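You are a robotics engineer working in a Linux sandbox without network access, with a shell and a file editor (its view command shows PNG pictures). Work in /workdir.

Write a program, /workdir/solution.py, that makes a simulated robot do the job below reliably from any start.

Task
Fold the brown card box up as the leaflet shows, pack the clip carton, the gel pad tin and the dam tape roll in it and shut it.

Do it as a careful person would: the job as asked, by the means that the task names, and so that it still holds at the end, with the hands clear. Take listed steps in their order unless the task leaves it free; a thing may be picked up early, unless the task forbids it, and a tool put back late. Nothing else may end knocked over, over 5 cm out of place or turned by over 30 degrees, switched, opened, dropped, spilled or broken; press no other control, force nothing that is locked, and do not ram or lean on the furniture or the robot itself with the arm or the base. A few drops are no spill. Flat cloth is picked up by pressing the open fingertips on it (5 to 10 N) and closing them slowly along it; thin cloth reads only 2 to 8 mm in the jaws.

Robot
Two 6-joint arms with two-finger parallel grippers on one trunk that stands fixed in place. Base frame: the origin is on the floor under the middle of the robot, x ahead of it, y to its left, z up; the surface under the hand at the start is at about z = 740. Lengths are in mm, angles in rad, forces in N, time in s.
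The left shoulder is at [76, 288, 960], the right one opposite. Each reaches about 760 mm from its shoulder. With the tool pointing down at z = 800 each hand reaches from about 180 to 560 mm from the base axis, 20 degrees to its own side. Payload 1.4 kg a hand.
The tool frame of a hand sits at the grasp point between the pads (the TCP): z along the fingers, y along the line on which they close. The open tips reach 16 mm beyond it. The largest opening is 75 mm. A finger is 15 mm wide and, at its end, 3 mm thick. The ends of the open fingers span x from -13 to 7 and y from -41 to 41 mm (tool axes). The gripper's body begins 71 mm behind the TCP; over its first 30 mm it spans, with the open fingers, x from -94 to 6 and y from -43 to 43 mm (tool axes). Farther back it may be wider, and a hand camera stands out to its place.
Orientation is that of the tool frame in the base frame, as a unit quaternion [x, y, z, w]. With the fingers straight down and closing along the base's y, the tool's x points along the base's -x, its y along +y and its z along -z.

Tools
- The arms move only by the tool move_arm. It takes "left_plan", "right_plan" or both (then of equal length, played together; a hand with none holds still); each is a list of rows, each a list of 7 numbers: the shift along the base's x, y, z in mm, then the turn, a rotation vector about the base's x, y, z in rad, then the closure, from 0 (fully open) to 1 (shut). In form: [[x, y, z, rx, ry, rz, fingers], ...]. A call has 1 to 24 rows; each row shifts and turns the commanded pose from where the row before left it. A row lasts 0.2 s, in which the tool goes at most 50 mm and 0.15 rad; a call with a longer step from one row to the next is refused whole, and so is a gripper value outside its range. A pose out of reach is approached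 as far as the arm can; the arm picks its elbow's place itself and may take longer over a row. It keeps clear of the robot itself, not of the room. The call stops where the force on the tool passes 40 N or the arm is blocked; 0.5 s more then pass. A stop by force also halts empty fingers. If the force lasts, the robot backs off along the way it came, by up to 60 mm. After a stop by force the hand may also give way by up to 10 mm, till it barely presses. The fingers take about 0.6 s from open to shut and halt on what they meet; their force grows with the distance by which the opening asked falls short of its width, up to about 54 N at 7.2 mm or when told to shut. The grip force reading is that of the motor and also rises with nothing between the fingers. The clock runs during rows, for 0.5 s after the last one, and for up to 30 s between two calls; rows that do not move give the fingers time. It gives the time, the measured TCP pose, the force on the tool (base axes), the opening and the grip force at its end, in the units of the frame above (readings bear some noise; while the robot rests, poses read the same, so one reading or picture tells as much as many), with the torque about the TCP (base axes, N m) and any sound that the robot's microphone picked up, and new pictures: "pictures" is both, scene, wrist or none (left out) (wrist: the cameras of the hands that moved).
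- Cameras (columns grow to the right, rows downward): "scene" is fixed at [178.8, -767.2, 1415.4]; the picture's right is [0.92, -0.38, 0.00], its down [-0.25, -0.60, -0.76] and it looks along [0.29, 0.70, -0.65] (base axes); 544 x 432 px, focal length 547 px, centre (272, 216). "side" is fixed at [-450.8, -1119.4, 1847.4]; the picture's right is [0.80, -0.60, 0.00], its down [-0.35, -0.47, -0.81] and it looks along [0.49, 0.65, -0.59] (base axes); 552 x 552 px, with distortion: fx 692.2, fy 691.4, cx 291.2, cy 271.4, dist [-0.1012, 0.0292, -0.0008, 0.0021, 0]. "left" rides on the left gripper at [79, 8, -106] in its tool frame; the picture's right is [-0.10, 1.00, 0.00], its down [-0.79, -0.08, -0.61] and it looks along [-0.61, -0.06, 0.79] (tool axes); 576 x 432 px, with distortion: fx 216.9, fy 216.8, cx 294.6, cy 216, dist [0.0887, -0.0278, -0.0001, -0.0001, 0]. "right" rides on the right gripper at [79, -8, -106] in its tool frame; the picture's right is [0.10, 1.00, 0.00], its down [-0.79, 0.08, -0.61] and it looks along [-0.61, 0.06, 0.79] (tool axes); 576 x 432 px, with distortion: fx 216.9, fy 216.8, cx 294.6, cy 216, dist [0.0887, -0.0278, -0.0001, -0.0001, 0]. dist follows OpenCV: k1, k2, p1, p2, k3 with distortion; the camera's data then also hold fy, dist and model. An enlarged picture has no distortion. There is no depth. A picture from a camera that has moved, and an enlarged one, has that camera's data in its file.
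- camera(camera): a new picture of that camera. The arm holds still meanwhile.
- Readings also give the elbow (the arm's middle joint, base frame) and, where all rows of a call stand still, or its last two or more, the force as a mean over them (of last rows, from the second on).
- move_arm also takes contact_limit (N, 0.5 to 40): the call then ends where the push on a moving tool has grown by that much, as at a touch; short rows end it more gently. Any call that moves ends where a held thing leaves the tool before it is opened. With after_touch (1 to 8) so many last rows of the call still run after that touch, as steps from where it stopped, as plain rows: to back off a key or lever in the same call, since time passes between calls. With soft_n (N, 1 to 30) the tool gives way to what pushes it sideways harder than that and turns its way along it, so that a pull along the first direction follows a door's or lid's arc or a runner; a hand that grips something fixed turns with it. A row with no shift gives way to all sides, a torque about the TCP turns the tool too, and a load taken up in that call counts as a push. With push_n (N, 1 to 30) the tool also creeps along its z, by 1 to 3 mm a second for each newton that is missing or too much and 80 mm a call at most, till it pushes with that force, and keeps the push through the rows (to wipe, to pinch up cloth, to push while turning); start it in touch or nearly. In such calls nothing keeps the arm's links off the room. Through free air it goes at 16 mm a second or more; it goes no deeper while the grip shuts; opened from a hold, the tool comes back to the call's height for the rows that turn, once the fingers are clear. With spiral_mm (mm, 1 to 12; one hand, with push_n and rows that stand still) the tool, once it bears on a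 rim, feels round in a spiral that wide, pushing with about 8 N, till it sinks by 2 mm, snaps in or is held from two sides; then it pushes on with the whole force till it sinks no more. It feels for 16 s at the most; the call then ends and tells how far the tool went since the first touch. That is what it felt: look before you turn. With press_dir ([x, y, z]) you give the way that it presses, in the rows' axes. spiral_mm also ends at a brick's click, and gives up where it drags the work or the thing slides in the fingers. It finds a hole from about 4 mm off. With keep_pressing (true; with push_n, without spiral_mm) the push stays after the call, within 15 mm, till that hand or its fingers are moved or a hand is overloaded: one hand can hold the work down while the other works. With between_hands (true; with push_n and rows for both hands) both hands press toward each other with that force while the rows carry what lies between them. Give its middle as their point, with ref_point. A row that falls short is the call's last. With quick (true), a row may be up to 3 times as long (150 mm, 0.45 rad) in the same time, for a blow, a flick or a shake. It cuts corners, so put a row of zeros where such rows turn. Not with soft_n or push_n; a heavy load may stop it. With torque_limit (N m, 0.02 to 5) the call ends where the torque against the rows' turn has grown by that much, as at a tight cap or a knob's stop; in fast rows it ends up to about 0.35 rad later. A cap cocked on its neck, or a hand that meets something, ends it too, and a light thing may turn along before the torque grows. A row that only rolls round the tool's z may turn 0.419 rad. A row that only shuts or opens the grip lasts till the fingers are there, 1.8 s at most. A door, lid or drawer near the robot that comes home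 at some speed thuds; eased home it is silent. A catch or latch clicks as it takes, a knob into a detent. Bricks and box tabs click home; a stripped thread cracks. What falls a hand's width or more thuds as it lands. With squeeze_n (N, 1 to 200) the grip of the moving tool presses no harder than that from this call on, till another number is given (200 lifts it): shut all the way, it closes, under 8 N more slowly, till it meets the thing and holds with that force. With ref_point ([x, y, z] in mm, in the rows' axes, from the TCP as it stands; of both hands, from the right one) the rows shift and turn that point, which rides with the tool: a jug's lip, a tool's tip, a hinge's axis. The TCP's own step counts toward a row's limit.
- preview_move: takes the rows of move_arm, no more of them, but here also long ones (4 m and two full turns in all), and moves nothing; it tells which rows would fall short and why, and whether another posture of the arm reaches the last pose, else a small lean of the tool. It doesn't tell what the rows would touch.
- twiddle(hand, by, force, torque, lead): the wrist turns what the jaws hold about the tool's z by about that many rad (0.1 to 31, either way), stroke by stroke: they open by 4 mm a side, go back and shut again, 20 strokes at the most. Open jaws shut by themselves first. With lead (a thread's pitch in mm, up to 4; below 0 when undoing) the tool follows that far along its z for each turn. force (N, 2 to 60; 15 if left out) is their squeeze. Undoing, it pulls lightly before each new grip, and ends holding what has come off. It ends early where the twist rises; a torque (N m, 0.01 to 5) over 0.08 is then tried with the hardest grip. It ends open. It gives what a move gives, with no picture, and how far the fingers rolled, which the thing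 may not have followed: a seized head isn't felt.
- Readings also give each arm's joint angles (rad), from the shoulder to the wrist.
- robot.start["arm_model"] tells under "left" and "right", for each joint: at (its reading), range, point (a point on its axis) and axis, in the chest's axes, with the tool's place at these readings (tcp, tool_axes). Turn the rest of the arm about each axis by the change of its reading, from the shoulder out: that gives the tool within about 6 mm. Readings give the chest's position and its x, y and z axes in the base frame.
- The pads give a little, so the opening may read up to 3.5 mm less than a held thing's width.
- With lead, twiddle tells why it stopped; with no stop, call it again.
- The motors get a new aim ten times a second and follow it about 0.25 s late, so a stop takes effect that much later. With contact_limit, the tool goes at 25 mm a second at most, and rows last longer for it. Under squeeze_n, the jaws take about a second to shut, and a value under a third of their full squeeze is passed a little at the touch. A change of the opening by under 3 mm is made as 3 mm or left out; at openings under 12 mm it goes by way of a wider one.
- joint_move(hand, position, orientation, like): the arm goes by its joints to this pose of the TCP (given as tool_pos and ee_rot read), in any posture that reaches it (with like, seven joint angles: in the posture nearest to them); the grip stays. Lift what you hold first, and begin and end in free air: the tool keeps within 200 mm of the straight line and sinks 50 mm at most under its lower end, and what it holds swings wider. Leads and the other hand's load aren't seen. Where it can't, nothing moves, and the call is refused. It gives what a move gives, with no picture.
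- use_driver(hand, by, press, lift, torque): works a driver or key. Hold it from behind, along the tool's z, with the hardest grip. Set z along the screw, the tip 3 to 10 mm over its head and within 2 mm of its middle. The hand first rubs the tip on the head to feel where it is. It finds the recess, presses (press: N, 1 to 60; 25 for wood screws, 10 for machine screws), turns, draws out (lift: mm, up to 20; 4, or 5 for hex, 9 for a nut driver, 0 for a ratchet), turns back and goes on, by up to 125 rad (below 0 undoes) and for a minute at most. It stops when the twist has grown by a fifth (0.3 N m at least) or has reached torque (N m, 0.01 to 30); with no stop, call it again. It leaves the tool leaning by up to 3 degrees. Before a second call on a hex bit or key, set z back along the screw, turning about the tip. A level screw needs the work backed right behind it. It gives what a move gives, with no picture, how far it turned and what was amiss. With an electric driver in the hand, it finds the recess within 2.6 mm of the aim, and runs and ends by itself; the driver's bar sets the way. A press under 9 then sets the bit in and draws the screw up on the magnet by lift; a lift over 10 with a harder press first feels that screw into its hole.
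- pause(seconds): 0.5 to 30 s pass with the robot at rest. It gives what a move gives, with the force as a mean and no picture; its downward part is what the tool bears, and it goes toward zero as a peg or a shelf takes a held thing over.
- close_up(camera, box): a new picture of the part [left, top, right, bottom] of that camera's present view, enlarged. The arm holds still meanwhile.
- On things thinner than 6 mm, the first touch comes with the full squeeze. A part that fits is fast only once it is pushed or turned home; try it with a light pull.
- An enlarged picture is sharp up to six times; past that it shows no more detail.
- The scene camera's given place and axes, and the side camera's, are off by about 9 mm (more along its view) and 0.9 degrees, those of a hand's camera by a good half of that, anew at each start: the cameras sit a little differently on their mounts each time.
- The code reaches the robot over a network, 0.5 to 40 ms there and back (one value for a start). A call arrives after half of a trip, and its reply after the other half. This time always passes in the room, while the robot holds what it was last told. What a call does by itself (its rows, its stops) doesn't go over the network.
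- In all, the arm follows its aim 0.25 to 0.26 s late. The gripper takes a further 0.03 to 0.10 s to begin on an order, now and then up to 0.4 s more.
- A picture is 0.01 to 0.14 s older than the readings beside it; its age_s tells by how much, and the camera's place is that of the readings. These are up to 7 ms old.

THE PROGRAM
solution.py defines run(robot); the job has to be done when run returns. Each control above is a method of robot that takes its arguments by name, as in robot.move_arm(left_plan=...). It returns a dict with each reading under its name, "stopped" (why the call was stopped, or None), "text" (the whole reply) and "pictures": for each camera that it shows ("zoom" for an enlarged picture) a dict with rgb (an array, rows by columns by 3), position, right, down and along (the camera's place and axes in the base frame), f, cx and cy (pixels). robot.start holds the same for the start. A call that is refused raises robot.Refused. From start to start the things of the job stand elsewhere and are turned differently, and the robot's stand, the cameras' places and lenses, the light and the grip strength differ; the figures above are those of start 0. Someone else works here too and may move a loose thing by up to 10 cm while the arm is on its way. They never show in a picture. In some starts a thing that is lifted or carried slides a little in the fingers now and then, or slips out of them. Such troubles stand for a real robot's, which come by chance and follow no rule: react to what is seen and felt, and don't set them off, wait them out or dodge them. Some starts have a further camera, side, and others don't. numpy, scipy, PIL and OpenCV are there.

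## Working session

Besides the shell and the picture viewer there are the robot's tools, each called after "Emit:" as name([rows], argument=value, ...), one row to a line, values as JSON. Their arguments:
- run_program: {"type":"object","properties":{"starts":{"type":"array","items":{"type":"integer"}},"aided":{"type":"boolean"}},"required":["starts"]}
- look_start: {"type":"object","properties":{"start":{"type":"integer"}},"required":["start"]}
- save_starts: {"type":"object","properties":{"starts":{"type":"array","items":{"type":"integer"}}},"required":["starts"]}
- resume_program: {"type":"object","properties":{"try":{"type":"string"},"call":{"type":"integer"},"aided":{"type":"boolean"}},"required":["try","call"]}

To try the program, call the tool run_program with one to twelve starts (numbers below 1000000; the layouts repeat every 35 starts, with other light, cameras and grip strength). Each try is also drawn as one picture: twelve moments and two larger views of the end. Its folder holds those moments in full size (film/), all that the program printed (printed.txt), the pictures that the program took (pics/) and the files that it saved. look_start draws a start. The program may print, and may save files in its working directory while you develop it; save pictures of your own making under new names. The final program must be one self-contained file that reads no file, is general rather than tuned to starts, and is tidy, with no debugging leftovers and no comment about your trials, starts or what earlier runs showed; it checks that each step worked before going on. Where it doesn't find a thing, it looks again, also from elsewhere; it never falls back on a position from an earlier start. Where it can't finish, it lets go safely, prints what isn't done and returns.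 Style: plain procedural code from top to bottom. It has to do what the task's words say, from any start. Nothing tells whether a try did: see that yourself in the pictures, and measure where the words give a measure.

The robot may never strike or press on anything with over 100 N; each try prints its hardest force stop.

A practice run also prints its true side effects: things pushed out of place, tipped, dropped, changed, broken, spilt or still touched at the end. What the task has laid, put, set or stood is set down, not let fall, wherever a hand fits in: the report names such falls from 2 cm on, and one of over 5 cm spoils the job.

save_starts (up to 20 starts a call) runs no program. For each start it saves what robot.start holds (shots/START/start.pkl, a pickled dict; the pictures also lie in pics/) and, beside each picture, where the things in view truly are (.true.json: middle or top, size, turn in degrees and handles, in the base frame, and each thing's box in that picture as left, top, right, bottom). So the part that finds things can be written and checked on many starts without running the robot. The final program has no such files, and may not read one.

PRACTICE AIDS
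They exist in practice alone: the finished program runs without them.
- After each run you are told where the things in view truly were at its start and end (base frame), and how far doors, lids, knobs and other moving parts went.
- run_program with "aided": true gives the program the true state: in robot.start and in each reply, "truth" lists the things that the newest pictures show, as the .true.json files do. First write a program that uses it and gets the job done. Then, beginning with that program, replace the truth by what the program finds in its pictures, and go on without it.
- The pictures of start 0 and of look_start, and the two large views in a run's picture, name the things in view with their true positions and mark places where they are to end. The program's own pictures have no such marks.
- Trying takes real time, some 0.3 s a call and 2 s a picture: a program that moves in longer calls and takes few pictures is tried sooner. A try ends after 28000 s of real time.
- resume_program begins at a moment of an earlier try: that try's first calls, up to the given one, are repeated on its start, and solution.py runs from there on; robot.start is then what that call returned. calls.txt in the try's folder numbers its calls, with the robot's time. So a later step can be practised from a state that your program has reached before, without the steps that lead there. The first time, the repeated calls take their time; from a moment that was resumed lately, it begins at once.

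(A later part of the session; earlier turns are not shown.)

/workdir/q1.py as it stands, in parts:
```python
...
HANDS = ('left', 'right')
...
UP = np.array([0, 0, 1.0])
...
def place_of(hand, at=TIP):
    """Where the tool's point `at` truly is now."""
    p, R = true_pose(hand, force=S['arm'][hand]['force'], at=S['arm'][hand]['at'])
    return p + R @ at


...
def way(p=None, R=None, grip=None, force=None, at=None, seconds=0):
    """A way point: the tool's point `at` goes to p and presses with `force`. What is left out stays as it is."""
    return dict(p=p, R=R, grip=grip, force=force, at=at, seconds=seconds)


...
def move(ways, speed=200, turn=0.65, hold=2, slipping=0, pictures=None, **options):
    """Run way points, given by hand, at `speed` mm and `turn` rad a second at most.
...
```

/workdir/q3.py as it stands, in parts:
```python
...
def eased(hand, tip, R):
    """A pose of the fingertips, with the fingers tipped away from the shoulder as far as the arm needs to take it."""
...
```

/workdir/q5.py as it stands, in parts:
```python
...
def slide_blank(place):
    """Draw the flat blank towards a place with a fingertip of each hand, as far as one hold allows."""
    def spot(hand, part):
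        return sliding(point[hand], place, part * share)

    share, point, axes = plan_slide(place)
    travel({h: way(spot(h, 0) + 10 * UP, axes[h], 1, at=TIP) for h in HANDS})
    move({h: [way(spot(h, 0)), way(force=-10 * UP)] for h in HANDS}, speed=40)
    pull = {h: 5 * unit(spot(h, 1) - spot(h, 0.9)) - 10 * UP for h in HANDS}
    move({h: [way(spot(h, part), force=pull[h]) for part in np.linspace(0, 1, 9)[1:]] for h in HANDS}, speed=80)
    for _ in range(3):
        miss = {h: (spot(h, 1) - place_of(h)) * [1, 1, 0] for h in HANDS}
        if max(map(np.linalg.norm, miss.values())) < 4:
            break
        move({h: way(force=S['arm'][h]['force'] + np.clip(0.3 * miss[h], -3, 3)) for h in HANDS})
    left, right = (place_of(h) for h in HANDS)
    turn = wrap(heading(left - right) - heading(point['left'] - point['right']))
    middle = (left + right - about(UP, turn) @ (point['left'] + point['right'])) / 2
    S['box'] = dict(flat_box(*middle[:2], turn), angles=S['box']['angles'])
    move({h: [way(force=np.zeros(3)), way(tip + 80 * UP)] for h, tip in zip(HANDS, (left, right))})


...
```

Emit:
run_program(starts=[106,156,160,114], aided=false)

```text
start 106: the program ran to its end; ended at 1269 s after 473 calls; force stops 0; side effects: none; picture: runs/098_start106/film.png
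truly, at the start (base frame, mm): brown card box middle [490.0, -55.0, 741.0], turned 110.0 degrees; clip carton middle [336.0, -298.0, 750.0], turned 6.0 degrees; brown card box inside top [488.0, -56.0, 743.0], turned 110.0 degrees; gel pad tin middle [553.0, -365.0, 749.0], turned -60.0 degrees; dam tape roll middle [309.0, 32.0, 749.0], turned 104.0 degrees; brown card box left lid wing middle [349.0, -212.0, 741.0], turned to 0.0 degrees (shut 90.0, open 0.0); brown card box lid flap middle [239.0, -145.0, 741.0], turned to 0.0 degrees (shut 90.0, open 0.0); brown card box lid middle [318.0, -117.0, 741.0], turned to -0.0 degrees (shut 90.0, open 0.0); brown card box left back ear middle [440.0, -191.0, 741.0], turned to 0.0 degrees (shut 90.0, open 0.0); brown card box back wall middle [402.0, -87.0, 741.0], turned to -0.0 degrees (shut 90.0, open 0.0); brown card box right lid wing middle [281.0, -23.0, 741.0], turned to 0.0 degrees (shut 90.0, open 0.0); brown card box left side middle [527.0, -160.0, 741.0], turned to -0.0 degrees (shut 90.0, open 0.0); brown card box right back ear middle [365.0, 18.0, 741.0], turned to 0.0 degrees (shut 90.0, open 0.0); brown card box left front ear middle [617.0, -127.0, 741.0], turned to -0.0 degrees (shut 90.0, open 0.0); brown card box right side middle [452.0, 50.0, 741.0], turned to -0.0 degrees (shut 90.0, open 0.0); brown card box front wall middle [578.0, -23.0, 741.0], turned to -0.0 degrees (shut 90.0, open 0.0)
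truly, at the end (base frame, mm): brown card box middle [377.0, -29.0, 741.0], turned -2.0 degrees; clip carton middle [422.0, -31.0, 753.0], turned 88.0 degrees; brown card box inside top [377.0, -27.0, 743.0], turned -2.0 degrees; gel pad tin middle [365.0, -5.0, 752.0], turned -107.0 degrees; dam tape roll middle [329.0, -51.0, 752.0], turned 97.0 degrees; brown card box wall top middle [375.0, -95.0, 791.0], turned to 89.6 degrees (shut 90.0, open 0.0); brown card box left front ear middle [318.0, -93.0, 766.0], turned to 89.6 degrees (shut 90.0, open 0.0); brown card box front wall middle [375.0, -99.0, 766.0], turned to 89.4 degrees (shut 90.0, open 0.0); brown card box inner wall middle [375.0, -91.0, 766.0], turned to 89.5 degrees (shut 90.0, open 0.0); brown card box lid flap middle [375.0, -87.0, 767.0], turned to 86.4 degrees (shut 90.0, open 0.0); brown card box right front ear middle [432.0, -97.0, 766.0], turned to 89.6 degrees (shut 90.0, open 0.0); brown card box left back ear middle [321.0, 39.0, 766.0], turned to 89.5 degrees (shut 90.0, open 0.0); brown card box back wall middle [380.0, 41.0, 766.0], turned to 88.1 degrees (shut 90.0, open 0.0); brown card box left side middle [291.0, -26.0, 766.0], turned to 90.5 degrees (shut 90.0, open 0.0); brown card box left lid wing middle [295.0, -22.0, 770.0], turned to 88.5 degrees (shut 90.0, open 0.0); brown card box lid middle [378.0, -23.0, 789.0], turned to 93.4 degrees (shut 90.0, open 0.0)
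truly, parts that move: brown card box left lid wing turns from 90 (shut) to 0 (open) degrees: 0 at the start, -0.1 to 150.4 on the way, 88.5 at the end; brown card box lid flap turns from 90 (shut) to 0 (open) degrees: 0 at the start, -18.1 to 114.2 on the way, 86.4 at the end; brown card box lid turns from 90 (shut) to 0 (open) degrees: -0 at the start, -0.5 to 93.4 on the way, 93.4 at the end; brown card box left back ear turns from 90 (shut) to 0 (open) degrees: 0 at the start, -10.7 to 154.3 on the way, 89.5 at the end; brown card box back wall turns from 90 (shut) to 0 (open) degrees: -0 at the start, -0.7 to 90.5 on the way, 88.1 at the end; brown card box right lid wing turns from 90 (shut) to 0 (open) degrees: 0 at the start, -0.1 to 151.2 on the way, 88.8 at the end; brown card box left side turns from 90 (shut) to 0 (open) degrees: -0 at the start, -0 to 139.7 on the way, 90.5 at the end; brown card box right back ear turns from 90 (shut) to 0 (open) degrees: 0 at the start, -8.4 to 150.8 on the way, 89.5 at the end
Drawing back: the right hand does not reach [572. -91. 839.]
The box is folded, packed and shut.

start 156: the program ran to its end; ended at 1284 s after 473 calls; force stops 0; side effects: none; picture: runs/098_start156/film.png
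truly, at the start (base frame, mm): brown card box middle [349.0, 143.0, 741.0], turned 40.0 degrees; clip carton middle [301.0, -193.0, 750.0], turned -133.0 degrees; brown card box inside top [348.0, 145.0, 743.0], turned 40.0 degrees; gel pad tin middle [235.0, -85.0, 749.0], turned 164.0 degrees; dam tape roll middle [433.0, 307.0, 749.0], turned 164.0 degrees; brown card box left front ear middle [326.0, -1.0, 741.0], turned to -0.0 degrees (shut 90.0, open 0.0); brown card box left side middle [264.0, 71.0, 741.0], turned to -0.0 degrees (shut 90.0, open 0.0); brown card box back wall middle [288.0, 215.0, 741.0], turned to -0.0 degrees (shut 90.0, open 0.0); brown card box front wall middle [410.0, 72.0, 741.0], turned to -0.0 degrees (shut 90.0, open 0.0); brown card box wall top middle [428.0, 51.0, 741.0], turned to -0.0 degrees (shut 90.0, open 0.0); brown card box lid middle [231.0, 282.0, 741.0], turned to -0.0 degrees (shut 90.0, open 0.0); brown card box right back ear middle [373.0, 286.0, 741.0], turned to 0.0 degrees (shut 90.0, open 0.0); brown card box inner wall middle [446.0, 30.0, 741.0], turned to -0.0 degrees (shut 90.0, open 0.0); brown card box right lid wing middle [305.0, 349.0, 741.0], turned to 0.0 degrees (shut 90.0, open 0.0); brown card box left back ear middle [204.0, 142.0, 741.0], turned to 0.0 degrees (shut 90.0, open 0.0); brown card box right side middle [433.0, 216.0, 741.0], turned to 0.0 degrees (shut 90.0, open 0.0)
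truly, at the end (base frame, mm): brown card box middle [385.0, -29.0, 741.0], turned -1.0 degrees; clip carton middle [431.0, -31.0, 753.0], turned -91.0 degrees; brown card box inside top [385.0, -27.0, 743.0], turned -1.0 degrees; gel pad tin middle [370.0, -5.0, 752.0], turned 163.0 degrees; dam tape roll middle [338.0, -49.0, 752.0], turned 164.0 degrees; brown card box left front ear middle [326.0, -94.0, 766.0], turned to 89.6 degrees (shut 90.0, open 0.0); brown card box wall top middle [384.0, -95.0, 791.0], turned to 89.6 degrees (shut 90.0, open 0.0); brown card box front wall middle [384.0, -98.0, 766.0], turned to 89.4 degrees (shut 90.0, open 0.0); brown card box inner wall middle [384.0, -91.0, 766.0], turned to 89.6 degrees (shut 90.0, open 0.0); brown card box lid flap middle [384.0, -87.0, 768.0], turned to 86.9 degrees (shut 90.0, open 0.0); brown card box right front ear middle [441.0, -96.0, 766.0], turned to 89.6 degrees (shut 90.0, open 0.0); brown card box left back ear middle [327.0, 38.0, 766.0], turned to 89.4 degrees (shut 90.0, open 0.0); brown card box left side middle [298.0, -27.0, 766.0], turned to 89.4 degrees (shut 90.0, open 0.0); brown card box back wall middle [386.0, 41.0, 766.0], turned to 88.0 degrees (shut 90.0, open 0.0); brown card box left lid wing middle [303.0, -23.0, 771.0], turned to 88.6 degrees (shut 90.0, open 0.0); brown card box lid middle [385.0, -22.0, 789.0], turned to 92.9 degrees (shut 90.0, open 0.0)
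truly, parts that move: brown card box left front ear turns from 90 (shut) to 0 (open) degrees: -0 at the start, -12.2 to 153.8 on the way, 89.6 at the end; brown card box left side turns from 90 (shut) to 0 (open) degrees: -0 at the start, -0 to 140.4 on the way, 89.4 at the end; brown card box back wall turns from 90 (shut) to 0 (open) degrees: -0 at the start, -1.5 to 90.5 on the way, 88 at the end; brown card box front wall turns from 90 (shut) to 0 (open) degrees: -0 at the start, -0.5 to 91 on the way, 89.4 at the end; brown card box wall top turns from 90 (shut) to 0 (open) degrees: -0 at the start, -0.4 to 97.6 on the way, 89.6 at the end; brown card box lid turns from 90 (shut) to 0 (open) degrees: -0 at the start, -1 to 92.9 on the way, 92.9 at the end; brown card box right back ear turns from 90 (shut) to 0 (open) degrees: 0 at the start, -10.2 to 154.1 on the way, 89.4 at the end; brown card box inner wall turns from 90 (shut) to 0 (open) degrees: -0 at the start, -0 to 101.3 on the way, 89.6 at the end
Drawing back: a move was cut short (out of reach)
The box is folded, packed and shut.

start 160: the program ran to its end; ended at 1195 s after 443 calls; force stops 0; side effects: none; picture: runs/098_start160/film.png
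truly, at the start (base frame, mm): brown card box middle [537.0, -155.0, 741.0], turned 106.0 degrees; clip carton middle [305.0, -404.0, 750.0], turned 161.0 degrees; brown card box inside top [535.0, -155.0, 743.0], turned 106.0 degrees; gel pad tin middle [504.0, -468.0, 749.0], turned -153.0 degrees; dam tape roll middle [602.0, 73.0, 749.0], turned 151.0 degrees; brown card box right lid wing middle [331.0, -111.0, 741.0], turned to 0.0 degrees (shut 90.0, open 0.0); brown card box left lid wing middle [387.0, -303.0, 741.0], turned to 0.0 degrees (shut 90.0, open 0.0); brown card box right back ear middle [416.0, -75.0, 741.0], turned to 0.0 degrees (shut 90.0, open 0.0); brown card box lid flap middle [281.0, -230.0, 741.0], turned to 0.0 degrees (shut 90.0, open 0.0); brown card box lid middle [362.0, -206.0, 741.0], turned to -0.0 degrees (shut 90.0, open 0.0); brown card box left back ear middle [479.0, -287.0, 741.0], turned to 0.0 degrees (shut 90.0, open 0.0); brown card box right side middle [505.0, -48.0, 741.0], turned to -0.0 degrees (shut 90.0, open 0.0); brown card box back wall middle [447.0, -181.0, 741.0], turned to -0.0 degrees (shut 90.0, open 0.0); brown card box left side middle [568.0, -261.0, 741.0], turned to -0.0 degrees (shut 90.0, open 0.0); brown card box right front ear middle [596.0, -21.0, 741.0], turned to -0.0 degrees (shut 90.0, open 0.0); brown card box front wall middle [627.0, -128.0, 741.0], turned to -0.0 degrees (shut 90.0, open 0.0)
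truly, at the end (base frame, mm): brown card box middle [386.0, -22.0, 741.0], turned 1.0 degrees; clip carton middle [434.0, -25.0, 753.0], turned -90.0 degrees; brown card box inside top [386.0, -20.0, 743.0], turned 1.0 degrees; gel pad tin middle [377.0, 0.0, 752.0], turned -153.0 degrees; dam tape roll middle [342.0, -42.0, 752.0], turned 151.0 degrees; brown card box left front ear middle [331.0, -88.0, 766.0], turned to 89.6 degrees (shut 90.0, open 0.0); brown card box wall top middle [388.0, -88.0, 791.0], turned to 89.4 degrees (shut 90.0, open 0.0); brown card box front wall middle [388.0, -91.0, 766.0], turned to 89.4 degrees (shut 90.0, open 0.0); brown card box inner wall middle [387.0, -84.0, 766.0], turned to 89.8 degrees (shut 90.0, open 0.0); brown card box lid flap middle [387.0, -79.0, 769.0], turned to 86.5 degrees (shut 90.0, open 0.0); brown card box right front ear middle [445.0, -87.0, 766.0], turned to 89.6 degrees (shut 90.0, open 0.0); brown card box left back ear middle [327.0, 43.0, 766.0], turned to 89.5 degrees (shut 90.0, open 0.0); brown card box back wall middle [385.0, 49.0, 766.0], turned to 87.4 degrees (shut 90.0, open 0.0); brown card box left side middle [300.0, -23.0, 766.0], turned to 90.7 degrees (shut 90.0, open 0.0); brown card box left lid wing middle [304.0, -19.0, 771.0], turned to 89.0 degrees (shut 90.0, open 0.0); brown card box lid middle [386.0, -14.0, 790.0], turned to 93.2 degrees (shut 90.0, open 0.0)
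truly, parts that move: brown card box right lid wing turns from 90 (shut) to 0 (open) degrees: 0 at the start, -0.1 to 150.7 on the way, 88.9 at the end; brown card box left lid wing turns from 90 (shut) to 0 (open) degrees: 0 at the start, 0 to 150.8 on the way, 89 at the end; brown card box right back ear turns from 90 (shut) to 0 (open) degrees: 0 at the start, -11.5 to 153.5 on the way, 89.4 at the end; brown card box lid flap turns from 90 (shut) to 0 (open) degrees: 0 at the start, -13.1 to 115.2 on the way, 86.5 at the end; brown card box lid turns from 90 (shut) to 0 (open) degrees: -0 at the start, -0.8 to 93.2 on the way, 93.2 at the end; brown card box left back ear turns from 90 (shut) to 0 (open) degrees: 0 at the start, -6.5 to 153.4 on the way, 89.5 at the end; brown card box right side turns from 90 (shut) to 0 (open) degrees: -0 at the start, -0 to 140.1 on the way, 89.5 at the end; brown card box back wall turns from 90 (shut) to 0 (open) degrees: -0 at the start, -1.7 to 90.5 on the way, 87.4 at the end
The box is folded, packed and shut.

start 114: the program ran to its end; ended at 1266 s after 478 calls; force stops 0; side effects: none; picture: runs/098_start114/film.png
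truly, at the start (base frame, mm): brown card box middle [475.0, -27.0, 741.0], turned -26.0 degrees; clip carton middle [362.0, -280.0, 750.0], turned -78.0 degrees; brown card box inside top [476.0, -26.0, 743.0], turned -26.0 degrees; gel pad tin middle [541.0, -247.0, 749.0], turned -145.0 degrees; dam tape roll middle [461.0, 353.0, 749.0], turned -136.0 degrees; brown card box inner wall middle [410.0, -161.0, 741.0], turned to 0.0 degrees (shut 90.0, open 0.0); brown card box wall top middle [422.0, -136.0, 741.0], turned to -0.0 degrees (shut 90.0, open 0.0); brown card box front wall middle [434.0, -111.0, 741.0], turned to -0.0 degrees (shut 90.0, open 0.0); brown card box left back ear middle [417.0, 106.0, 741.0], turned to 0.0 degrees (shut 90.0, open 0.0); brown card box left side middle [375.0, 22.0, 741.0], turned to -0.0 degrees (shut 90.0, open 0.0); brown card box left front ear middle [334.0, -63.0, 741.0], turned to -0.0 degrees (shut 90.0, open 0.0); brown card box left lid wing middle [467.0, 183.0, 741.0], turned to 0.0 degrees (shut 90.0, open 0.0); brown card box right front ear middle [533.0, -161.0, 741.0], turned to -0.0 degrees (shut 90.0, open 0.0); brown card box back wall middle [517.0, 57.0, 741.0], turned to -0.0 degrees (shut 90.0, open 0.0); brown card box lid middle [556.0, 137.0, 741.0], turned to -0.0 degrees (shut 90.0, open 0.0); brown card box right side middle [575.0, -76.0, 741.0], turned to -0.0 degrees (shut 90.0, open 0.0)
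truly, at the end (base frame, mm): brown card box middle [381.0, -27.0, 741.0], turned -2.0 degrees; clip carton middle [427.0, -28.0, 753.0], turned 88.0 degrees; brown card box inside top [381.0, -25.0, 743.0], turned -2.0 degrees; gel pad tin middle [375.0, -5.0, 752.0], turned -129.0 degrees; dam tape roll middle [333.0, -43.0, 752.0], turned -137.0 degrees; brown card box left front ear middle [322.0, -91.0, 766.0], turned to 89.6 degrees (shut 90.0, open 0.0); brown card box wall top middle [379.0, -93.0, 791.0], turned to 90.1 degrees (shut 90.0, open 0.0); brown card box front wall middle [379.0, -96.0, 766.0], turned to 89.4 degrees (shut 90.0, open 0.0); brown card box inner wall middle [379.0, -89.0, 766.0], turned to 89.1 degrees (shut 90.0, open 0.0); brown card box lid flap middle [379.0, -85.0, 764.0], turned to 84.3 degrees (shut 90.0, open 0.0); brown card box right front ear middle [436.0, -95.0, 766.0], turned to 89.6 degrees (shut 90.0, open 0.0); brown card box left back ear middle [324.0, 41.0, 766.0], turned to 89.5 degrees (shut 90.0, open 0.0); brown card box back wall middle [383.0, 43.0, 766.0], turned to 87.6 degrees (shut 90.0, open 0.0); brown card box left side middle [295.0, -24.0, 766.0], turned to 90.4 degrees (shut 90.0, open 0.0); brown card box left lid wing middle [299.0, -19.0, 769.0], turned to 88.5 degrees (shut 90.0, open 0.0); brown card box lid middle [381.0, -20.0, 787.0], turned to 95.4 degrees (shut 90.0, open 0.0)
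truly, parts that move: brown card box inner wall turns from 90 (shut) to 0 (open) degrees: 0 at the start, 0 to 99.6 on the way, 89.1 at the end; brown card box wall top turns from 90 (shut) to 0 (open) degrees: -0 at the start, -0.4 to 98.5 on the way, 90.1 at the end; brown card box front wall turns from 90 (shut) to 0 (open) degrees: -0 at the start, -1.9 to 90.7 on the way, 89.4 at the end; brown card box left back ear turns from 90 (shut) to 0 (open) degrees: 0 at the start, -9 to 153 on the way, 89.5 at the end; brown card box left side turns from 90 (shut) to 0 (open) degrees: -0 at the start, -0 to 138.9 on the way, 90.4 at the end; brown card box left front ear turns from 90 (shut) to 0 (open) degrees: -0 at the start, -9.1 to 153.6 on the way, 89.6 at the end; brown card box left lid wing turns from 90 (shut) to 0 (open) degrees: 0 at the start, 0 to 150.3 on the way, 88.5 at the end; brown card box right front ear turns from 90 (shut) to 0 (open) degrees: -0 at the start, -9.7 to 150.7 on the way, 89.6 at the end
Drawing back: the inner wall did not go down
The box is folded, packed and shut.
```

View /workdir/runs/098_start114/film.png

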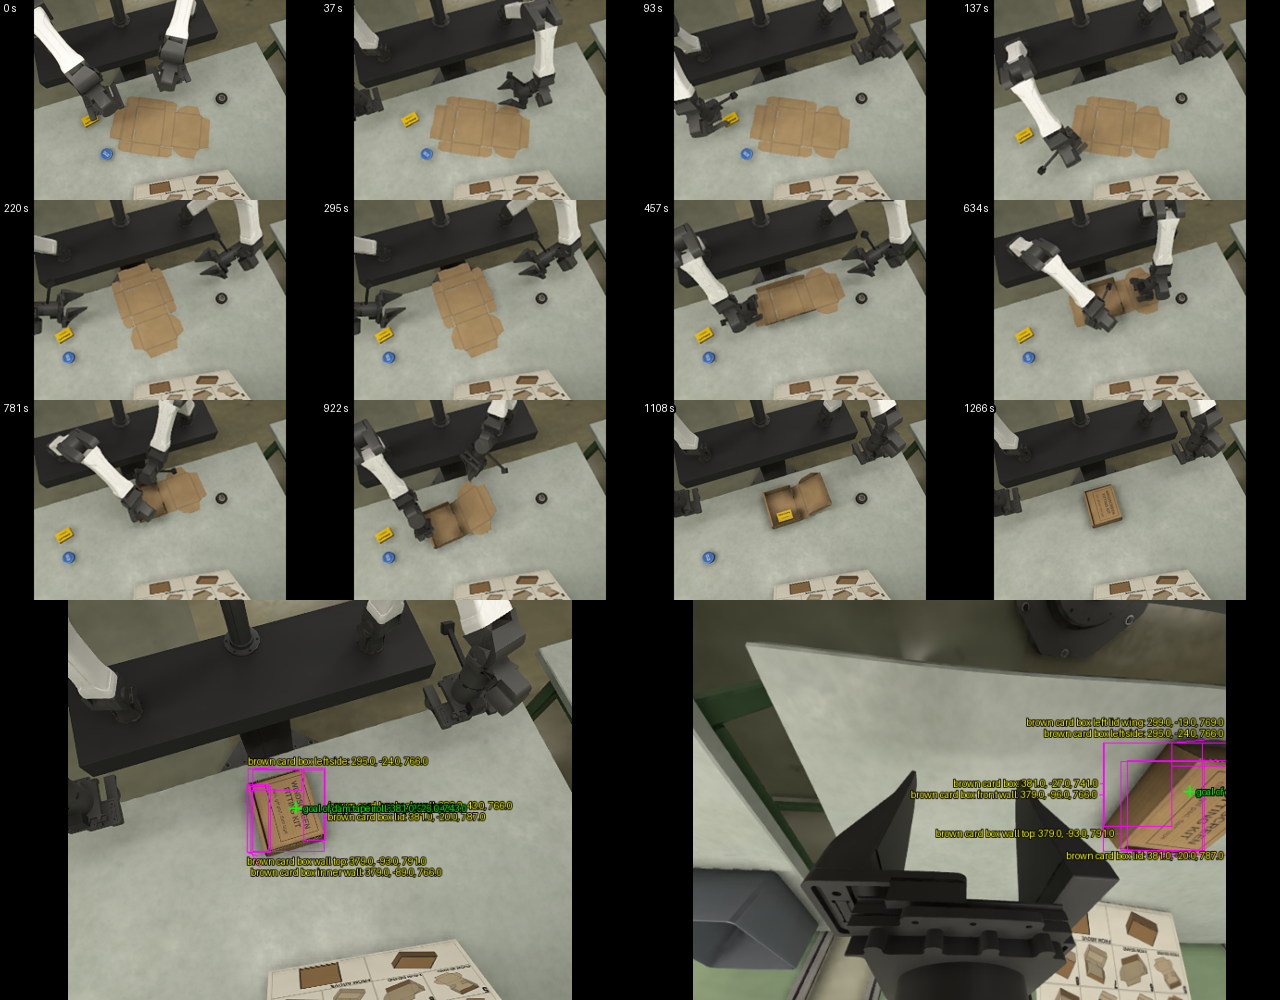

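```bash
cd /workdir; ls runs/098_start106; head -5 runs/098_start106/calls.txt | cut -c1-250; grep -n "joint_move" runs/098_start106/calls.txt runs/098_start156/calls.txt runs/098_start114/calls.txt | cut -c1-200; cat runs/098_start156/printed.txt
```

```text
calls.txt
film
film.png
pics
printed.txt
solution.py
1 2.5 s move_arm
2 9.5 s move_arm
3 15.8 s move_arm
4 16.7 s move_arm
5 23.0 s move_arm
runs/098_start106/calls.txt:83:83 237.9 s joint_move
runs/098_start106/calls.txt:85:85 241.6 s joint_move
runs/098_start156/calls.txt:76:76 239.7 s joint_move
runs/098_start156/calls.txt:78:78 241.2 s joint_move
runs/098_start114/calls.txt:257:257 710.3 s joint_move
runs/098_start114/calls.txt:259:259 714.0 s joint_move
Drawing back: a move was cut short (out of reach)
The box is folded, packed and shut.
```

```bash
cd /workdir && python - <<'EOF'
s=open('q5.py').read()
old="""    move({h: [way(force=np.zeros(3)), way(tip + 80 * UP)] for h, tip in zip(HANDS, (left, right))})
"""
new="""    move({h: [way(force=np.zeros(3)), way(*eased(h, place_of(h) + 80 * UP, axes[h]))] for h in HANDS})
"""
assert old in s
open('q5.py','w').write(s.replace(old,new))
EOF
./mk.sh q1.py q2.py q3.py q4.py q7.py q8.py q5.py q6.py; python lint.py | grep -v "^shadow\|^unused local"; python dry2.py runs/089_start71/ck_71.pkl 'slide_blank(place_for("sides"))' | cut -c1-220; python dry2.py runs/086_start16/ck_67.pkl 'slide_blank(place_for("sides"))' | cut -c1-220; cp solution.py final_v2.py
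```

```text
unused globals {'run'}
dups set()
long [] blank3 [] trailing []
S keys ['arm', 'axes', 'base', 'box', 'busy', 'cal', 'cams', 'clicks', 'edge', 'lens', 'locked', 'origin', 'reply', 'robot', 'scene', 'spots', 'things', 'tips', 'views']
longest [(23, 'begin'), (25, 'carry'), (25, 'find_tips'), (25, 'sample'), (27, 'fold_ear'), (29, 'align'), (30, 'raise_front'), (44, 'refine')]
1261 l m=0.43 x=354 low=34 tips [548. -97. 754.] [548. -97. 754.] lean 42 cmd-off 23 | r m=0.10 x=219 low=56 tips [ 312. -181.  754.] [ 312. -181.  754.] lean 22 cmd-off 8 gap=133
1262 l m=0.50 x=435 low=24 tips [548. -97. 744.] [548. -97. 744.] lean 42 cmd-off 119 | r m=0.59 x=219 low=46 tips [ 312. -181.  744.] [ 312. -181.  744.] lean 22 cmd-off 36 gap=133
1264 l m=0.57 x=274 low=24 tips [387.  90. 744.] [387.  90. 744.] lean 42 cmd-off 100 | r m=0.46 x=228 low=46 tips [554. -96. 744.] [554. -96. 744.] lean 22 cmd-off 48 gap=138
1274 l m=0.69 x=274 low=24 tips [391.  88. 827.] [391.  88. 827.] lean 42 cmd-off 12 | r m=0.29 x=461 low=46 tips [555. -97. 825.] [555. -97. 825.] lean 22 cmd-off 19 gap=195
1261 l m=0.15 x=180 low=52 tips [235. 177. 754.] [235. 177. 754.] lean 16 cmd-off 8 | r m=0.08 x=266 low=52 tips [404.  73. 754.] [404.  73. 754.] lean 16 cmd-off 19 gap=71
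1262 l m=0.59 x=180 low=42 tips [235. 177. 744.] [235. 177. 744.] lean 16 cmd-off 19 | r m=0.29 x=350 low=42 tips [404.  73. 744.] [404.  73. 744.] lean 16 cmd-off 66 gap=71
1264 l m=0.60 x=183 low=42 tips [433.  60. 744.] [433.  60. 744.] lean 16 cmd-off 38 | r m=0.45 x=183 low=42 tips [243.  -0. 744.] [243.  -0. 744.] lean 16 cmd-off 26 gap=69
1274 l m=0.45 x=377 low=42 tips [432.  61. 825.] [432.  61. 825.] lean 16 cmd-off 16 | r m=0.91 x=187 low=42 tips [242.  -1. 825.] [242.  -1. 825.] lean 16 cmd-off 12 gap=71
```

Emit:
run_program(starts=[23,24,25,26,27,28,29,30,31,32,33,34], aided=false)

```text
start 23: the program ran to its end; ended at 1298 s after 494 calls; force stops 1, the hardest at 40 N; side effects: none; picture: runs/099_start23/film.png
truly, at the start (base frame, mm): brown card box middle [411.0, -127.0, 741.0], turned -58.0 degrees; clip carton middle [415.0, -370.0, 750.0], turned 102.0 degrees; brown card box inside top [413.0, -126.0, 743.0], turned -58.0 degrees; gel pad tin middle [290.0, -376.0, 749.0], turned -58.0 degrees; dam tape roll middle [544.0, 166.0, 749.0], turned -60.0 degrees; brown card box left side middle [353.0, -32.0, 741.0], turned to 0.0 degrees (shut 90.0, open 0.0); brown card box left front ear middle [272.0, -82.0, 741.0], turned to -0.0 degrees (shut 90.0, open 0.0); brown card box inner wall middle [284.0, -205.0, 741.0], turned to -0.0 degrees (shut 90.0, open 0.0); brown card box wall top middle [308.0, -191.0, 741.0], turned to -0.0 degrees (shut 90.0, open 0.0); brown card box front wall middle [331.0, -176.0, 741.0], turned to -0.0 degrees (shut 90.0, open 0.0); brown card box right front ear middle [389.0, -271.0, 741.0], turned to -0.0 degrees (shut 90.0, open 0.0); brown card box left back ear middle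 [432.0, 17.0, 741.0], turned to 0.0 degrees (shut 90.0, open 0.0); brown card box right side middle [470.0, -221.0, 741.0], turned to 0.0 degrees (shut 90.0, open 0.0); brown card box back wall middle [491.0, -78.0, 741.0], turned to -0.0 degrees (shut 90.0, open 0.0); brown card box left lid wing middle [516.0, 56.0, 741.0], turned to 0.0 degrees (shut 90.0, open 0.0); brown card box right back ear middle [549.0, -172.0, 741.0], turned to 0.0 degrees (shut 90.0, open 0.0)
truly, at the end (base frame, mm): brown card box middle [387.0, -26.0, 741.0], turned -2.0 degrees; clip carton middle [433.0, -24.0, 753.0], turned -92.0 degrees; brown card box inside top [387.0, -24.0, 743.0], turned -2.0 degrees; gel pad tin middle [382.0, 3.0, 752.0], turned -59.0 degrees; dam tape roll middle [337.0, -42.0, 752.0], turned -60.0 degrees; brown card box wall top middle [384.0, -92.0, 791.0], turned to 90.5 degrees (shut 90.0, open 0.0); brown card box left front ear middle [327.0, -89.0, 766.0], turned to 89.6 degrees (shut 90.0, open 0.0); brown card box front wall middle [384.0, -95.0, 766.0], turned to 89.4 degrees (shut 90.0, open 0.0); brown card box inner wall middle [384.0, -88.0, 766.0], turned to 88.7 degrees (shut 90.0, open 0.0); brown card box lid flap middle [385.0, -83.0, 768.0], turned to 86.2 degrees (shut 90.0, open 0.0); brown card box right front ear middle [442.0, -94.0, 766.0], turned to 89.6 degrees (shut 90.0, open 0.0); brown card box left back ear middle [331.0, 43.0, 766.0], turned to 89.5 degrees (shut 90.0, open 0.0); brown card box back wall middle [390.0, 44.0, 766.0], turned to 87.5 degrees (shut 90.0, open 0.0); brown card box left side middle [301.0, -22.0, 766.0], turned to 90.5 degrees (shut 90.0, open 0.0); brown card box left lid wing middle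 [305.0, -18.0, 771.0], turned to 88.7 degrees (shut 90.0, open 0.0); brown card box lid middle [387.0, -19.0, 789.0], turned to 93.5 degrees (shut 90.0, open 0.0)
truly, parts that move: brown card box left side turns from 90 (shut) to 0 (open) degrees: 0 at the start, 0 to 138.2 on the way, 90.5 at the end; brown card box left front ear turns from 90 (shut) to 0 (open) degrees: -0 at the start, -7.6 to 154 on the way, 89.6 at the end; brown card box inner wall turns from 90 (shut) to 0 (open) degrees: -0 at the start, -0 to 111.8 on the way, 88.7 at the end; brown card box wall top turns from 90 (shut) to 0 (open) degrees: -0 at the start, -0.4 to 98.1 on the way, 90.5 at the end; brown card box front wall turns from 90 (shut) to 0 (open) degrees: -0 at the start, -1.2 to 91.1 on the way, 89.4 at the end; brown card box right front ear turns from 90 (shut) to 0 (open) degrees: -0 at the start, -12.8 to 153.7 on the way, 89.6 at the end; brown card box left back ear turns from 90 (shut) to 0 (open) degrees: 0 at the start, -7.6 to 154.3 on the way, 89.5 at the end; brown card box right side turns from 90 (shut) to 0 (open) degrees: 0 at the start, 0 to 140.7 on the way, 89.4 at the end
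Drawing back: a move was cut short (stopped in row 2 (right hand): the force on the tool passed its limit at 40 N (the readings are from after the stop); the commanded pose is now the measured one)
The box is folded, packed and shut.

start 24: the program ran to its end; ended at 174 s after 51 calls; force stops 0; side effects: none; picture: runs/099_start24/film.png
truly, at the start (base frame, mm): brown card box middle [380.0, 81.0, 741.0], turned -52.0 degrees; clip carton middle [694.0, -174.0, 750.0], turned 141.0 degrees; brown card box inside top [381.0, 82.0, 743.0], turned -52.0 degrees; gel pad tin middle [469.0, -201.0, 749.0], turned -180.0 degrees; dam tape roll middle [395.0, 365.0, 749.0], turned -55.0 degrees; brown card box left back ear middle [386.0, 226.0, 741.0], turned to 0.0 degrees (shut 90.0, open 0.0); brown card box left side middle [312.0, 169.0, 741.0], turned to 0.0 degrees (shut 90.0, open 0.0); brown card box back wall middle [454.0, 139.0, 741.0], turned to -0.0 degrees (shut 90.0, open 0.0); brown card box left lid wing middle [466.0, 274.0, 741.0], turned to 0.0 degrees (shut 90.0, open 0.0); brown card box lid middle [525.0, 192.0, 741.0], turned to -0.0 degrees (shut 90.0, open 0.0); brown card box left front ear middle [237.0, 111.0, 741.0], turned to -0.0 degrees (shut 90.0, open 0.0); brown card box front wall middle [306.0, 24.0, 741.0], turned to -0.0 degrees (shut 90.0, open 0.0); brown card box right back ear middle [522.0, 50.0, 741.0], turned to 0.0 degrees (shut 90.0, open 0.0); brown card box lid flap middle [591.0, 244.0, 741.0], turned to 0.0 degrees (shut 90.0, open 0.0); brown card box wall top middle [284.0, 7.0, 741.0], turned to -0.0 degrees (shut 90.0, open 0.0); brown card box right side middle [448.0, -7.0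, 741.0], turned to -0.0 degrees (shut 90.0, open 0.0)
truly, at the end (base frame, mm): brown card box middle [380.0, 81.0, 741.0], turned -52.0 degrees; clip carton middle [694.0, -174.0, 750.0], turned 141.0 degrees; brown card box inside top [381.0, 82.0, 743.0], turned -52.0 degrees; gel pad tin middle [469.0, -201.0, 749.0], turned -180.0 degrees; dam tape roll middle [395.0, 365.0, 749.0], turned -55.0 degrees; brown card box left back ear middle [386.0, 226.0, 741.0], turned to 0.0 degrees (shut 90.0, open 0.0); brown card box left side middle [312.0, 169.0, 741.0], turned to 0.0 degrees (shut 90.0, open 0.0); brown card box left lid wing middle [466.0, 274.0, 741.0], turned to 0.0 degrees (shut 90.0, open 0.0); brown card box left front ear middle [237.0, 111.0, 741.0], turned to -0.0 degrees (shut 90.0, open 0.0); brown card box back wall middle [454.0, 139.0, 741.0], turned to -0.0 degrees (shut 90.0, open 0.0); brown card box lid middle [525.0, 192.0, 741.0], turned to -0.0 degrees (shut 90.0, open 0.0); brown card box right front ear middle [373.0, -65.0, 741.0], turned to -0.0 degrees (shut 90.0, open 0.0); brown card box lid flap middle [591.0, 244.0, 741.0], turned to 0.0 degrees (shut 90.0, open 0.0); brown card box front wall middle [306.0, 24.0, 741.0], turned to -0.0 degrees (shut 90.0, open 0.0); brown card box wall top middle [284.0, 7.0, 741.0], turned to -0.0 degrees (shut 90.0, open 0.0); brown card box inner wall middle [262.0, -10.0, 741.0], turned to 0.0 degrees (shut 90.0, open 0.0)
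truly, parts that move: brown card box left back ear turns from 90 (shut) to 0 (open) degrees: 0 at the start, 0 to 0 on the way, 0 at the end; brown card box left side turns from 90 (shut) to 0 (open) degrees: 0 at the start, 0 to 0 on the way, 0 at the end; brown card box back wall turns from 90 (shut) to 0 (open) degrees: -0 at the start, -0 to -0 on the way, -0 at the end; brown card box left lid wing turns from 90 (shut) to 0 (open) degrees: 0 at the start, 0 to 0 on the way, 0 at the end; brown card box lid turns from 90 (shut) to 0 (open) degrees: -0 at the start, -0 to -0 on the way, -0 at the end; brown card box left front ear turns from 90 (shut) to 0 (open) degrees: -0 at the start, -0 to -0 on the way, -0 at the end; brown card box front wall turns from 90 (shut) to 0 (open) degrees: -0 at the start, -0 to -0 on the way, -0 at the end; brown card box right back ear turns from 90 (shut) to 0 (open) degrees: 0 at the start, 0 to 0 on the way, 0 at the end
Drawing back: there is no free spot for the clip carton
Drawing back: there is no free spot for the clip carton
Drawing back: there is no free spot for the clip carton
Drawing back: there is no free spot for the clip carton
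Drawing back: there is no free spot for the clip carton
Giving up: the clip carton is in the way. Not done: making room for the box, folding the sides up, folding the ears in, rolling the front wall, folding the back wall, the wings and the flap, packing, shutting the lid

start 25: the program ran to its end; ended at 1272 s after 485 calls; force stops 0; side effects: none; picture: runs/099_start25/film.png
truly, at the start (base frame, mm): brown card box middle [453.0, 79.0, 741.0], turned -91.0 degrees; clip carton middle [514.0, -116.0, 750.0], turned 159.0 degrees; brown card box inside top [455.0, 79.0, 743.0], turned -91.0 degrees; gel pad tin middle [287.0, -126.0, 749.0], turned -49.0 degrees; dam tape roll middle [333.0, 297.0, 749.0], turned 163.0 degrees; brown card box left front ear middle [360.0, 192.0, 741.0], turned to -0.0 degrees (shut 90.0, open 0.0); brown card box front wall middle [359.0, 81.0, 741.0], turned to -0.0 degrees (shut 90.0, open 0.0); brown card box wall top middle [331.0, 81.0, 741.0], turned to -0.0 degrees (shut 90.0, open 0.0); brown card box left side middle [455.0, 190.0, 741.0], turned to -0.0 degrees (shut 90.0, open 0.0); brown card box inner wall middle [304.0, 82.0, 741.0], turned to 0.0 degrees (shut 90.0, open 0.0); brown card box left back ear middle [548.0, 188.0, 741.0], turned to 0.0 degrees (shut 90.0, open 0.0); brown card box right front ear middle [356.0, -30.0, 741.0], turned to -0.0 degrees (shut 90.0, open 0.0); brown card box back wall middle [547.0, 77.0, 741.0], turned to -0.0 degrees (shut 90.0, open 0.0); brown card box right side middle [451.0, -32.0, 741.0], turned to -0.0 degrees (shut 90.0, open 0.0); brown card box right back ear middle [544.0, -34.0, 741.0], turned to 0.0 degrees (shut 90.0, open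 0.0); brown card box left lid wing middle [640.0, 176.0, 741.0], turned to 0.0 degrees (shut 90.0, open 0.0)
truly, at the end (base frame, mm): brown card box middle [384.0, -30.0, 741.0], turned -3.0 degrees; brown card box inside top [384.0, -28.0, 743.0], turned -3.0 degrees; gel pad tin middle [375.0, -7.0, 752.0], turned -53.0 degrees; dam tape roll middle [332.0, -49.0, 752.0], turned 161.0 degrees; brown card box wall top middle [381.0, -96.0, 791.0], turned to 88.7 degrees (shut 90.0, open 0.0); brown card box left front ear middle [324.0, -93.0, 766.0], turned to 89.6 degrees (shut 90.0, open 0.0); brown card box front wall middle [381.0, -99.0, 766.0], turned to 89.4 degrees (shut 90.0, open 0.0); brown card box inner wall middle [381.0, -92.0, 767.0], turned to 90.5 degrees (shut 90.0, open 0.0); brown card box lid flap middle [381.0, -88.0, 768.0], turned to 87.5 degrees (shut 90.0, open 0.0); brown card box left back ear middle [329.0, 39.0, 766.0], turned to 89.6 degrees (shut 90.0, open 0.0); brown card box left side middle [298.0, -26.0, 766.0], turned to 90.8 degrees (shut 90.0, open 0.0); brown card box back wall middle [387.0, 40.0, 766.0], turned to 88.5 degrees (shut 90.0, open 0.0); brown card box left lid wing middle [302.0, -22.0, 771.0], turned to 88.5 degrees (shut 90.0, open 0.0); brown card box lid middle [384.0, -24.0, 790.0], turned to 92.4 degrees (shut 90.0, open 0.0); brown card box right back ear middle [446.0, 33.0, 766.0], turned to 89.5 degrees (shut 90.0, open 0.0); brown card box right lid wing middle [466.0, -31.0, 771.0], turned to 89.1 degrees (shut 90.0, open 0.0)
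truly, parts that move: brown card box left front ear turns from 90 (shut) to 0 (open) degrees: -0 at the start, -10 to 153.4 on the way, 89.6 at the end; brown card box front wall turns from 90 (shut) to 0 (open) degrees: -0 at the start, -1.4 to 91 on the way, 89.4 at the end; brown card box wall top turns from 90 (shut) to 0 (open) degrees: -0 at the start, -0.5 to 98.4 on the way, 88.7 at the end; brown card box left side turns from 90 (shut) to 0 (open) degrees: -0 at the start, -0 to 139.4 on the way, 90.8 at the end; brown card box inner wall turns from 90 (shut) to 0 (open) degrees: 0 at the start, 0 to 110.7 on the way, 90.5 at the end; brown card box left back ear turns from 90 (shut) to 0 (open) degrees: 0 at the start, -10 to 154.5 on the way, 89.6 at the end; brown card box right front ear turns from 90 (shut) to 0 (open) degrees: -0 at the start, -11 to 153.9 on the way, 89.6 at the end; brown card box back wall turns from 90 (shut) to 0 (open) degrees: -0 at the start, -1.5 to 90.5 on the way, 88.5 at the end
The box is folded, packed and shut.

start 26: the program ran to its end; ended at 1228 s after 450 calls; force stops 1, the hardest at 40 N; side effects: none; picture: runs/099_start26/film.png
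truly, at the start (base frame, mm): brown card box middle [463.0, -6.0, 741.0], turned -83.0 degrees; clip carton middle [511.0, -292.0, 750.0], turned -101.0 degrees; brown card box inside top [464.0, -5.0, 743.0], turned -83.0 degrees; gel pad tin middle [662.0, -302.0, 749.0], turned 27.0 degrees; dam tape roll middle [502.0, 229.0, 749.0], turned -75.0 degrees; brown card box right front ear middle [383.0, -128.0, 741.0], turned to -0.0 degrees (shut 90.0, open 0.0); brown card box left front ear middle [354.0, 92.0, 741.0], turned to -0.0 degrees (shut 90.0, open 0.0); brown card box inner wall middle [315.0, -25.0, 741.0], turned to 0.0 degrees (shut 90.0, open 0.0); brown card box wall top middle [342.0, -21.0, 741.0], turned to -0.0 degrees (shut 90.0, open 0.0); brown card box front wall middle [370.0, -18.0, 741.0], turned to -0.0 degrees (shut 90.0, open 0.0); brown card box right side middle [477.0, -116.0, 741.0], turned to -0.0 degrees (shut 90.0, open 0.0); brown card box left side middle [448.0, 105.0, 741.0], turned to -0.0 degrees (shut 90.0, open 0.0); brown card box right back ear middle [569.0, -104.0, 741.0], turned to 0.0 degrees (shut 90.0, open 0.0); brown card box left back ear middle [541.0, 116.0, 741.0], turned to 0.0 degrees (shut 90.0, open 0.0); brown card box back wall middle [556.0, 7.0, 741.0], turned to -0.0 degrees (shut 90.0, open 0.0); brown card box right lid wing middle [659.0, -81.0, 741.0], turned to 0.0 degrees (shut 90.0, open 0.0)
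truly, at the end (base frame, mm): brown card box middle [382.0, -27.0, 741.0], turned -1.0 degrees; clip carton middle [427.0, -24.0, 753.0], turned -91.0 degrees; brown card box inside top [382.0, -25.0, 743.0], turned -1.0 degrees; gel pad tin middle [373.0, -2.0, 752.0], turned 72.0 degrees; dam tape roll middle [333.0, -45.0, 752.0], turned -75.0 degrees; brown card box left front ear middle [323.0, -92.0, 766.0], turned to 89.6 degrees (shut 90.0, open 0.0); brown card box wall top middle [381.0, -93.0, 791.0], turned to 90.0 degrees (shut 90.0, open 0.0); brown card box front wall middle [381.0, -96.0, 766.0], turned to 89.4 degrees (shut 90.0, open 0.0); brown card box inner wall middle [381.0, -89.0, 766.0], turned to 89.2 degrees (shut 90.0, open 0.0); brown card box lid flap middle [381.0, -85.0, 769.0], turned to 86.7 degrees (shut 90.0, open 0.0); brown card box right front ear middle [438.0, -94.0, 766.0], turned to 89.6 degrees (shut 90.0, open 0.0); brown card box left back ear middle [324.0, 40.0, 766.0], turned to 89.5 degrees (shut 90.0, open 0.0); brown card box back wall middle [383.0, 43.0, 766.0], turned to 87.6 degrees (shut 90.0, open 0.0); brown card box left side middle [296.0, -25.0, 766.0], turned to 90.1 degrees (shut 90.0, open 0.0); brown card box left lid wing middle [300.0, -21.0, 771.0], turned to 89.0 degrees (shut 90.0, open 0.0); brown card box lid middle [382.0, -20.0, 790.0], turned to 93.0 degrees (shut 90.0, open 0.0)
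truly, parts that move: brown card box right front ear turns from 90 (shut) to 0 (open) degrees: -0 at the start, -14.7 to 154.6 on the way, 89.6 at the end; brown card box left front ear turns from 90 (shut) to 0 (open) degrees: -0 at the start, -7.9 to 154 on the way, 89.6 at the end; brown card box inner wall turns from 90 (shut) to 0 (open) degrees: 0 at the start, 0 to 109.6 on the way, 89.2 at the end; brown card box wall top turns from 90 (shut) to 0 (open) degrees: -0 at the start, -0.1 to 98.5 on the way, 90 at the end; brown card box front wall turns from 90 (shut) to 0 (open) degrees: -0 at the start, -2.8 to 90.9 on the way, 89.4 at the end; brown card box right side turns from 90 (shut) to 0 (open) degrees: -0 at the start, -0 to 141.6 on the way, 89.3 at the end; brown card box left side turns from 90 (shut) to 0 (open) degrees: -0 at the start, -0 to 138.4 on the way, 90.1 at the end; brown card box right back ear turns from 90 (shut) to 0 (open) degrees: 0 at the start, -14.7 to 153.7 on the way, 89.4 at the end
Drawing back: a move was cut short (stopped in row 18 (right hand): the arm was blocked (hand on something outside); the commanded pose is now the measured one)
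Drawing back: a move was cut short (stopped in row 16 (right hand): the force on the tool passed its limit at 40 N (the readings are from after the stop); the commanded pose is now the measured one)
The box is folded, packed and shut.

start 27: the program ran to its end; ended at 1151 s after 421 calls; force stops 0; side effects: none; picture: runs/099_start27/film.png
truly, at the start (base frame, mm): brown card box middle [449.0, 90.0, 741.0], turned -56.0 degrees; clip carton middle [580.0, -178.0, 750.0], turned -101.0 degrees; brown card box inside top [451.0, 91.0, 743.0], turned -56.0 degrees; gel pad tin middle [369.0, -178.0, 749.0], turned -98.0 degrees; dam tape roll middle [483.0, 366.0, 749.0], turned -117.0 degrees; brown card box inner wall middle [326.0, 6.0, 741.0], turned to 0.0 degrees (shut 90.0, open 0.0); brown card box wall top middle [349.0, 21.0, 741.0], turned to -0.0 degrees (shut 90.0, open 0.0); brown card box right front ear middle [434.0, -55.0, 741.0], turned to -0.0 degrees (shut 90.0, open 0.0); brown card box front wall middle [372.0, 37.0, 741.0], turned to -0.0 degrees (shut 90.0, open 0.0); brown card box left front ear middle [308.0, 128.0, 741.0], turned to -0.0 degrees (shut 90.0, open 0.0); brown card box left side middle [386.0, 182.0, 741.0], turned to -0.0 degrees (shut 90.0, open 0.0); brown card box right side middle [512.0, -1.0, 741.0], turned to -0.0 degrees (shut 90.0, open 0.0); brown card box left back ear middle [463.0, 235.0, 741.0], turned to 0.0 degrees (shut 90.0, open 0.0); brown card box back wall middle [526.0, 143.0, 741.0], turned to -0.0 degrees (shut 90.0, open 0.0); brown card box right back ear middle [589.0, 52.0, 741.0], turned to 0.0 degrees (shut 90.0, open 0.0); brown card box left lid wing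 middle [545.0, 278.0, 741.0], turned to 0.0 degrees (shut 90.0, open 0.0)
truly, at the end (base frame, mm): brown card box middle [384.0, -25.0, 741.0], turned -1.0 degrees; clip carton middle [429.0, -25.0, 753.0], turned -90.0 degrees; brown card box inside top [384.0, -24.0, 743.0], turned -1.0 degrees; gel pad tin middle [372.0, 2.0, 752.0], turned -98.0 degrees; dam tape roll middle [338.0, -45.0, 752.0], turned -119.0 degrees; brown card box left front ear middle [325.0, -90.0, 766.0], turned to 89.6 degrees (shut 90.0, open 0.0); brown card box wall top middle [383.0, -92.0, 791.0], turned to 90.0 degrees (shut 90.0, open 0.0); brown card box front wall middle [383.0, -95.0, 766.0], turned to 89.4 degrees (shut 90.0, open 0.0); brown card box inner wall middle [383.0, -88.0, 766.0], turned to 89.1 degrees (shut 90.0, open 0.0); brown card box lid flap middle [383.0, -83.0, 767.0], turned to 86.4 degrees (shut 90.0, open 0.0); brown card box right front ear middle [440.0, -92.0, 766.0], turned to 89.6 degrees (shut 90.0, open 0.0); brown card box left back ear middle [326.0, 41.0, 766.0], turned to 89.5 degrees (shut 90.0, open 0.0); brown card box back wall middle [385.0, 44.0, 766.0], turned to 87.9 degrees (shut 90.0, open 0.0); brown card box left side middle [297.0, -24.0, 766.0], turned to 89.7 degrees (shut 90.0, open 0.0); brown card box left lid wing middle [301.0, -20.0, 771.0], turned to 88.7 degrees (shut 90.0, open 0.0); brown card box lid middle [384.0, -19.0, 789.0], turned to 93.4 degrees (shut 90.0, open 0.0)
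truly, parts that move: brown card box inner wall turns from 90 (shut) to 0 (open) degrees: 0 at the start, 0 to 109.5 on the way, 89.1 at the end; brown card box wall top turns from 90 (shut) to 0 (open) degrees: -0 at the start, -0.4 to 98.2 on the way, 90 at the end; brown card box right front ear turns from 90 (shut) to 0 (open) degrees: -0 at the start, -12.9 to 153.7 on the way, 89.6 at the end; brown card box front wall turns from 90 (shut) to 0 (open) degrees: -0 at the start, -2.1 to 90.8 on the way, 89.4 at the end; brown card box left front ear turns from 90 (shut) to 0 (open) degrees: -0 at the start, -10.4 to 154.1 on the way, 89.6 at the end; brown card box left side turns from 90 (shut) to 0 (open) degrees: -0 at the start, -0 to 139.6 on the way, 89.7 at the end; brown card box right side turns from 90 (shut) to 0 (open) degrees: -0 at the start, -0.1 to 140.7 on the way, 89.4 at the end; brown card box left back ear turns from 90 (shut) to 0 (open) degrees: 0 at the start, -10.4 to 153.5 on the way, 89.5 at the end
The box is folded, packed and shut.

start 28: the program ran to its end; ended at 1205 s after 447 calls; force stops 0; side effects: none; picture: runs/099_start28/film.png
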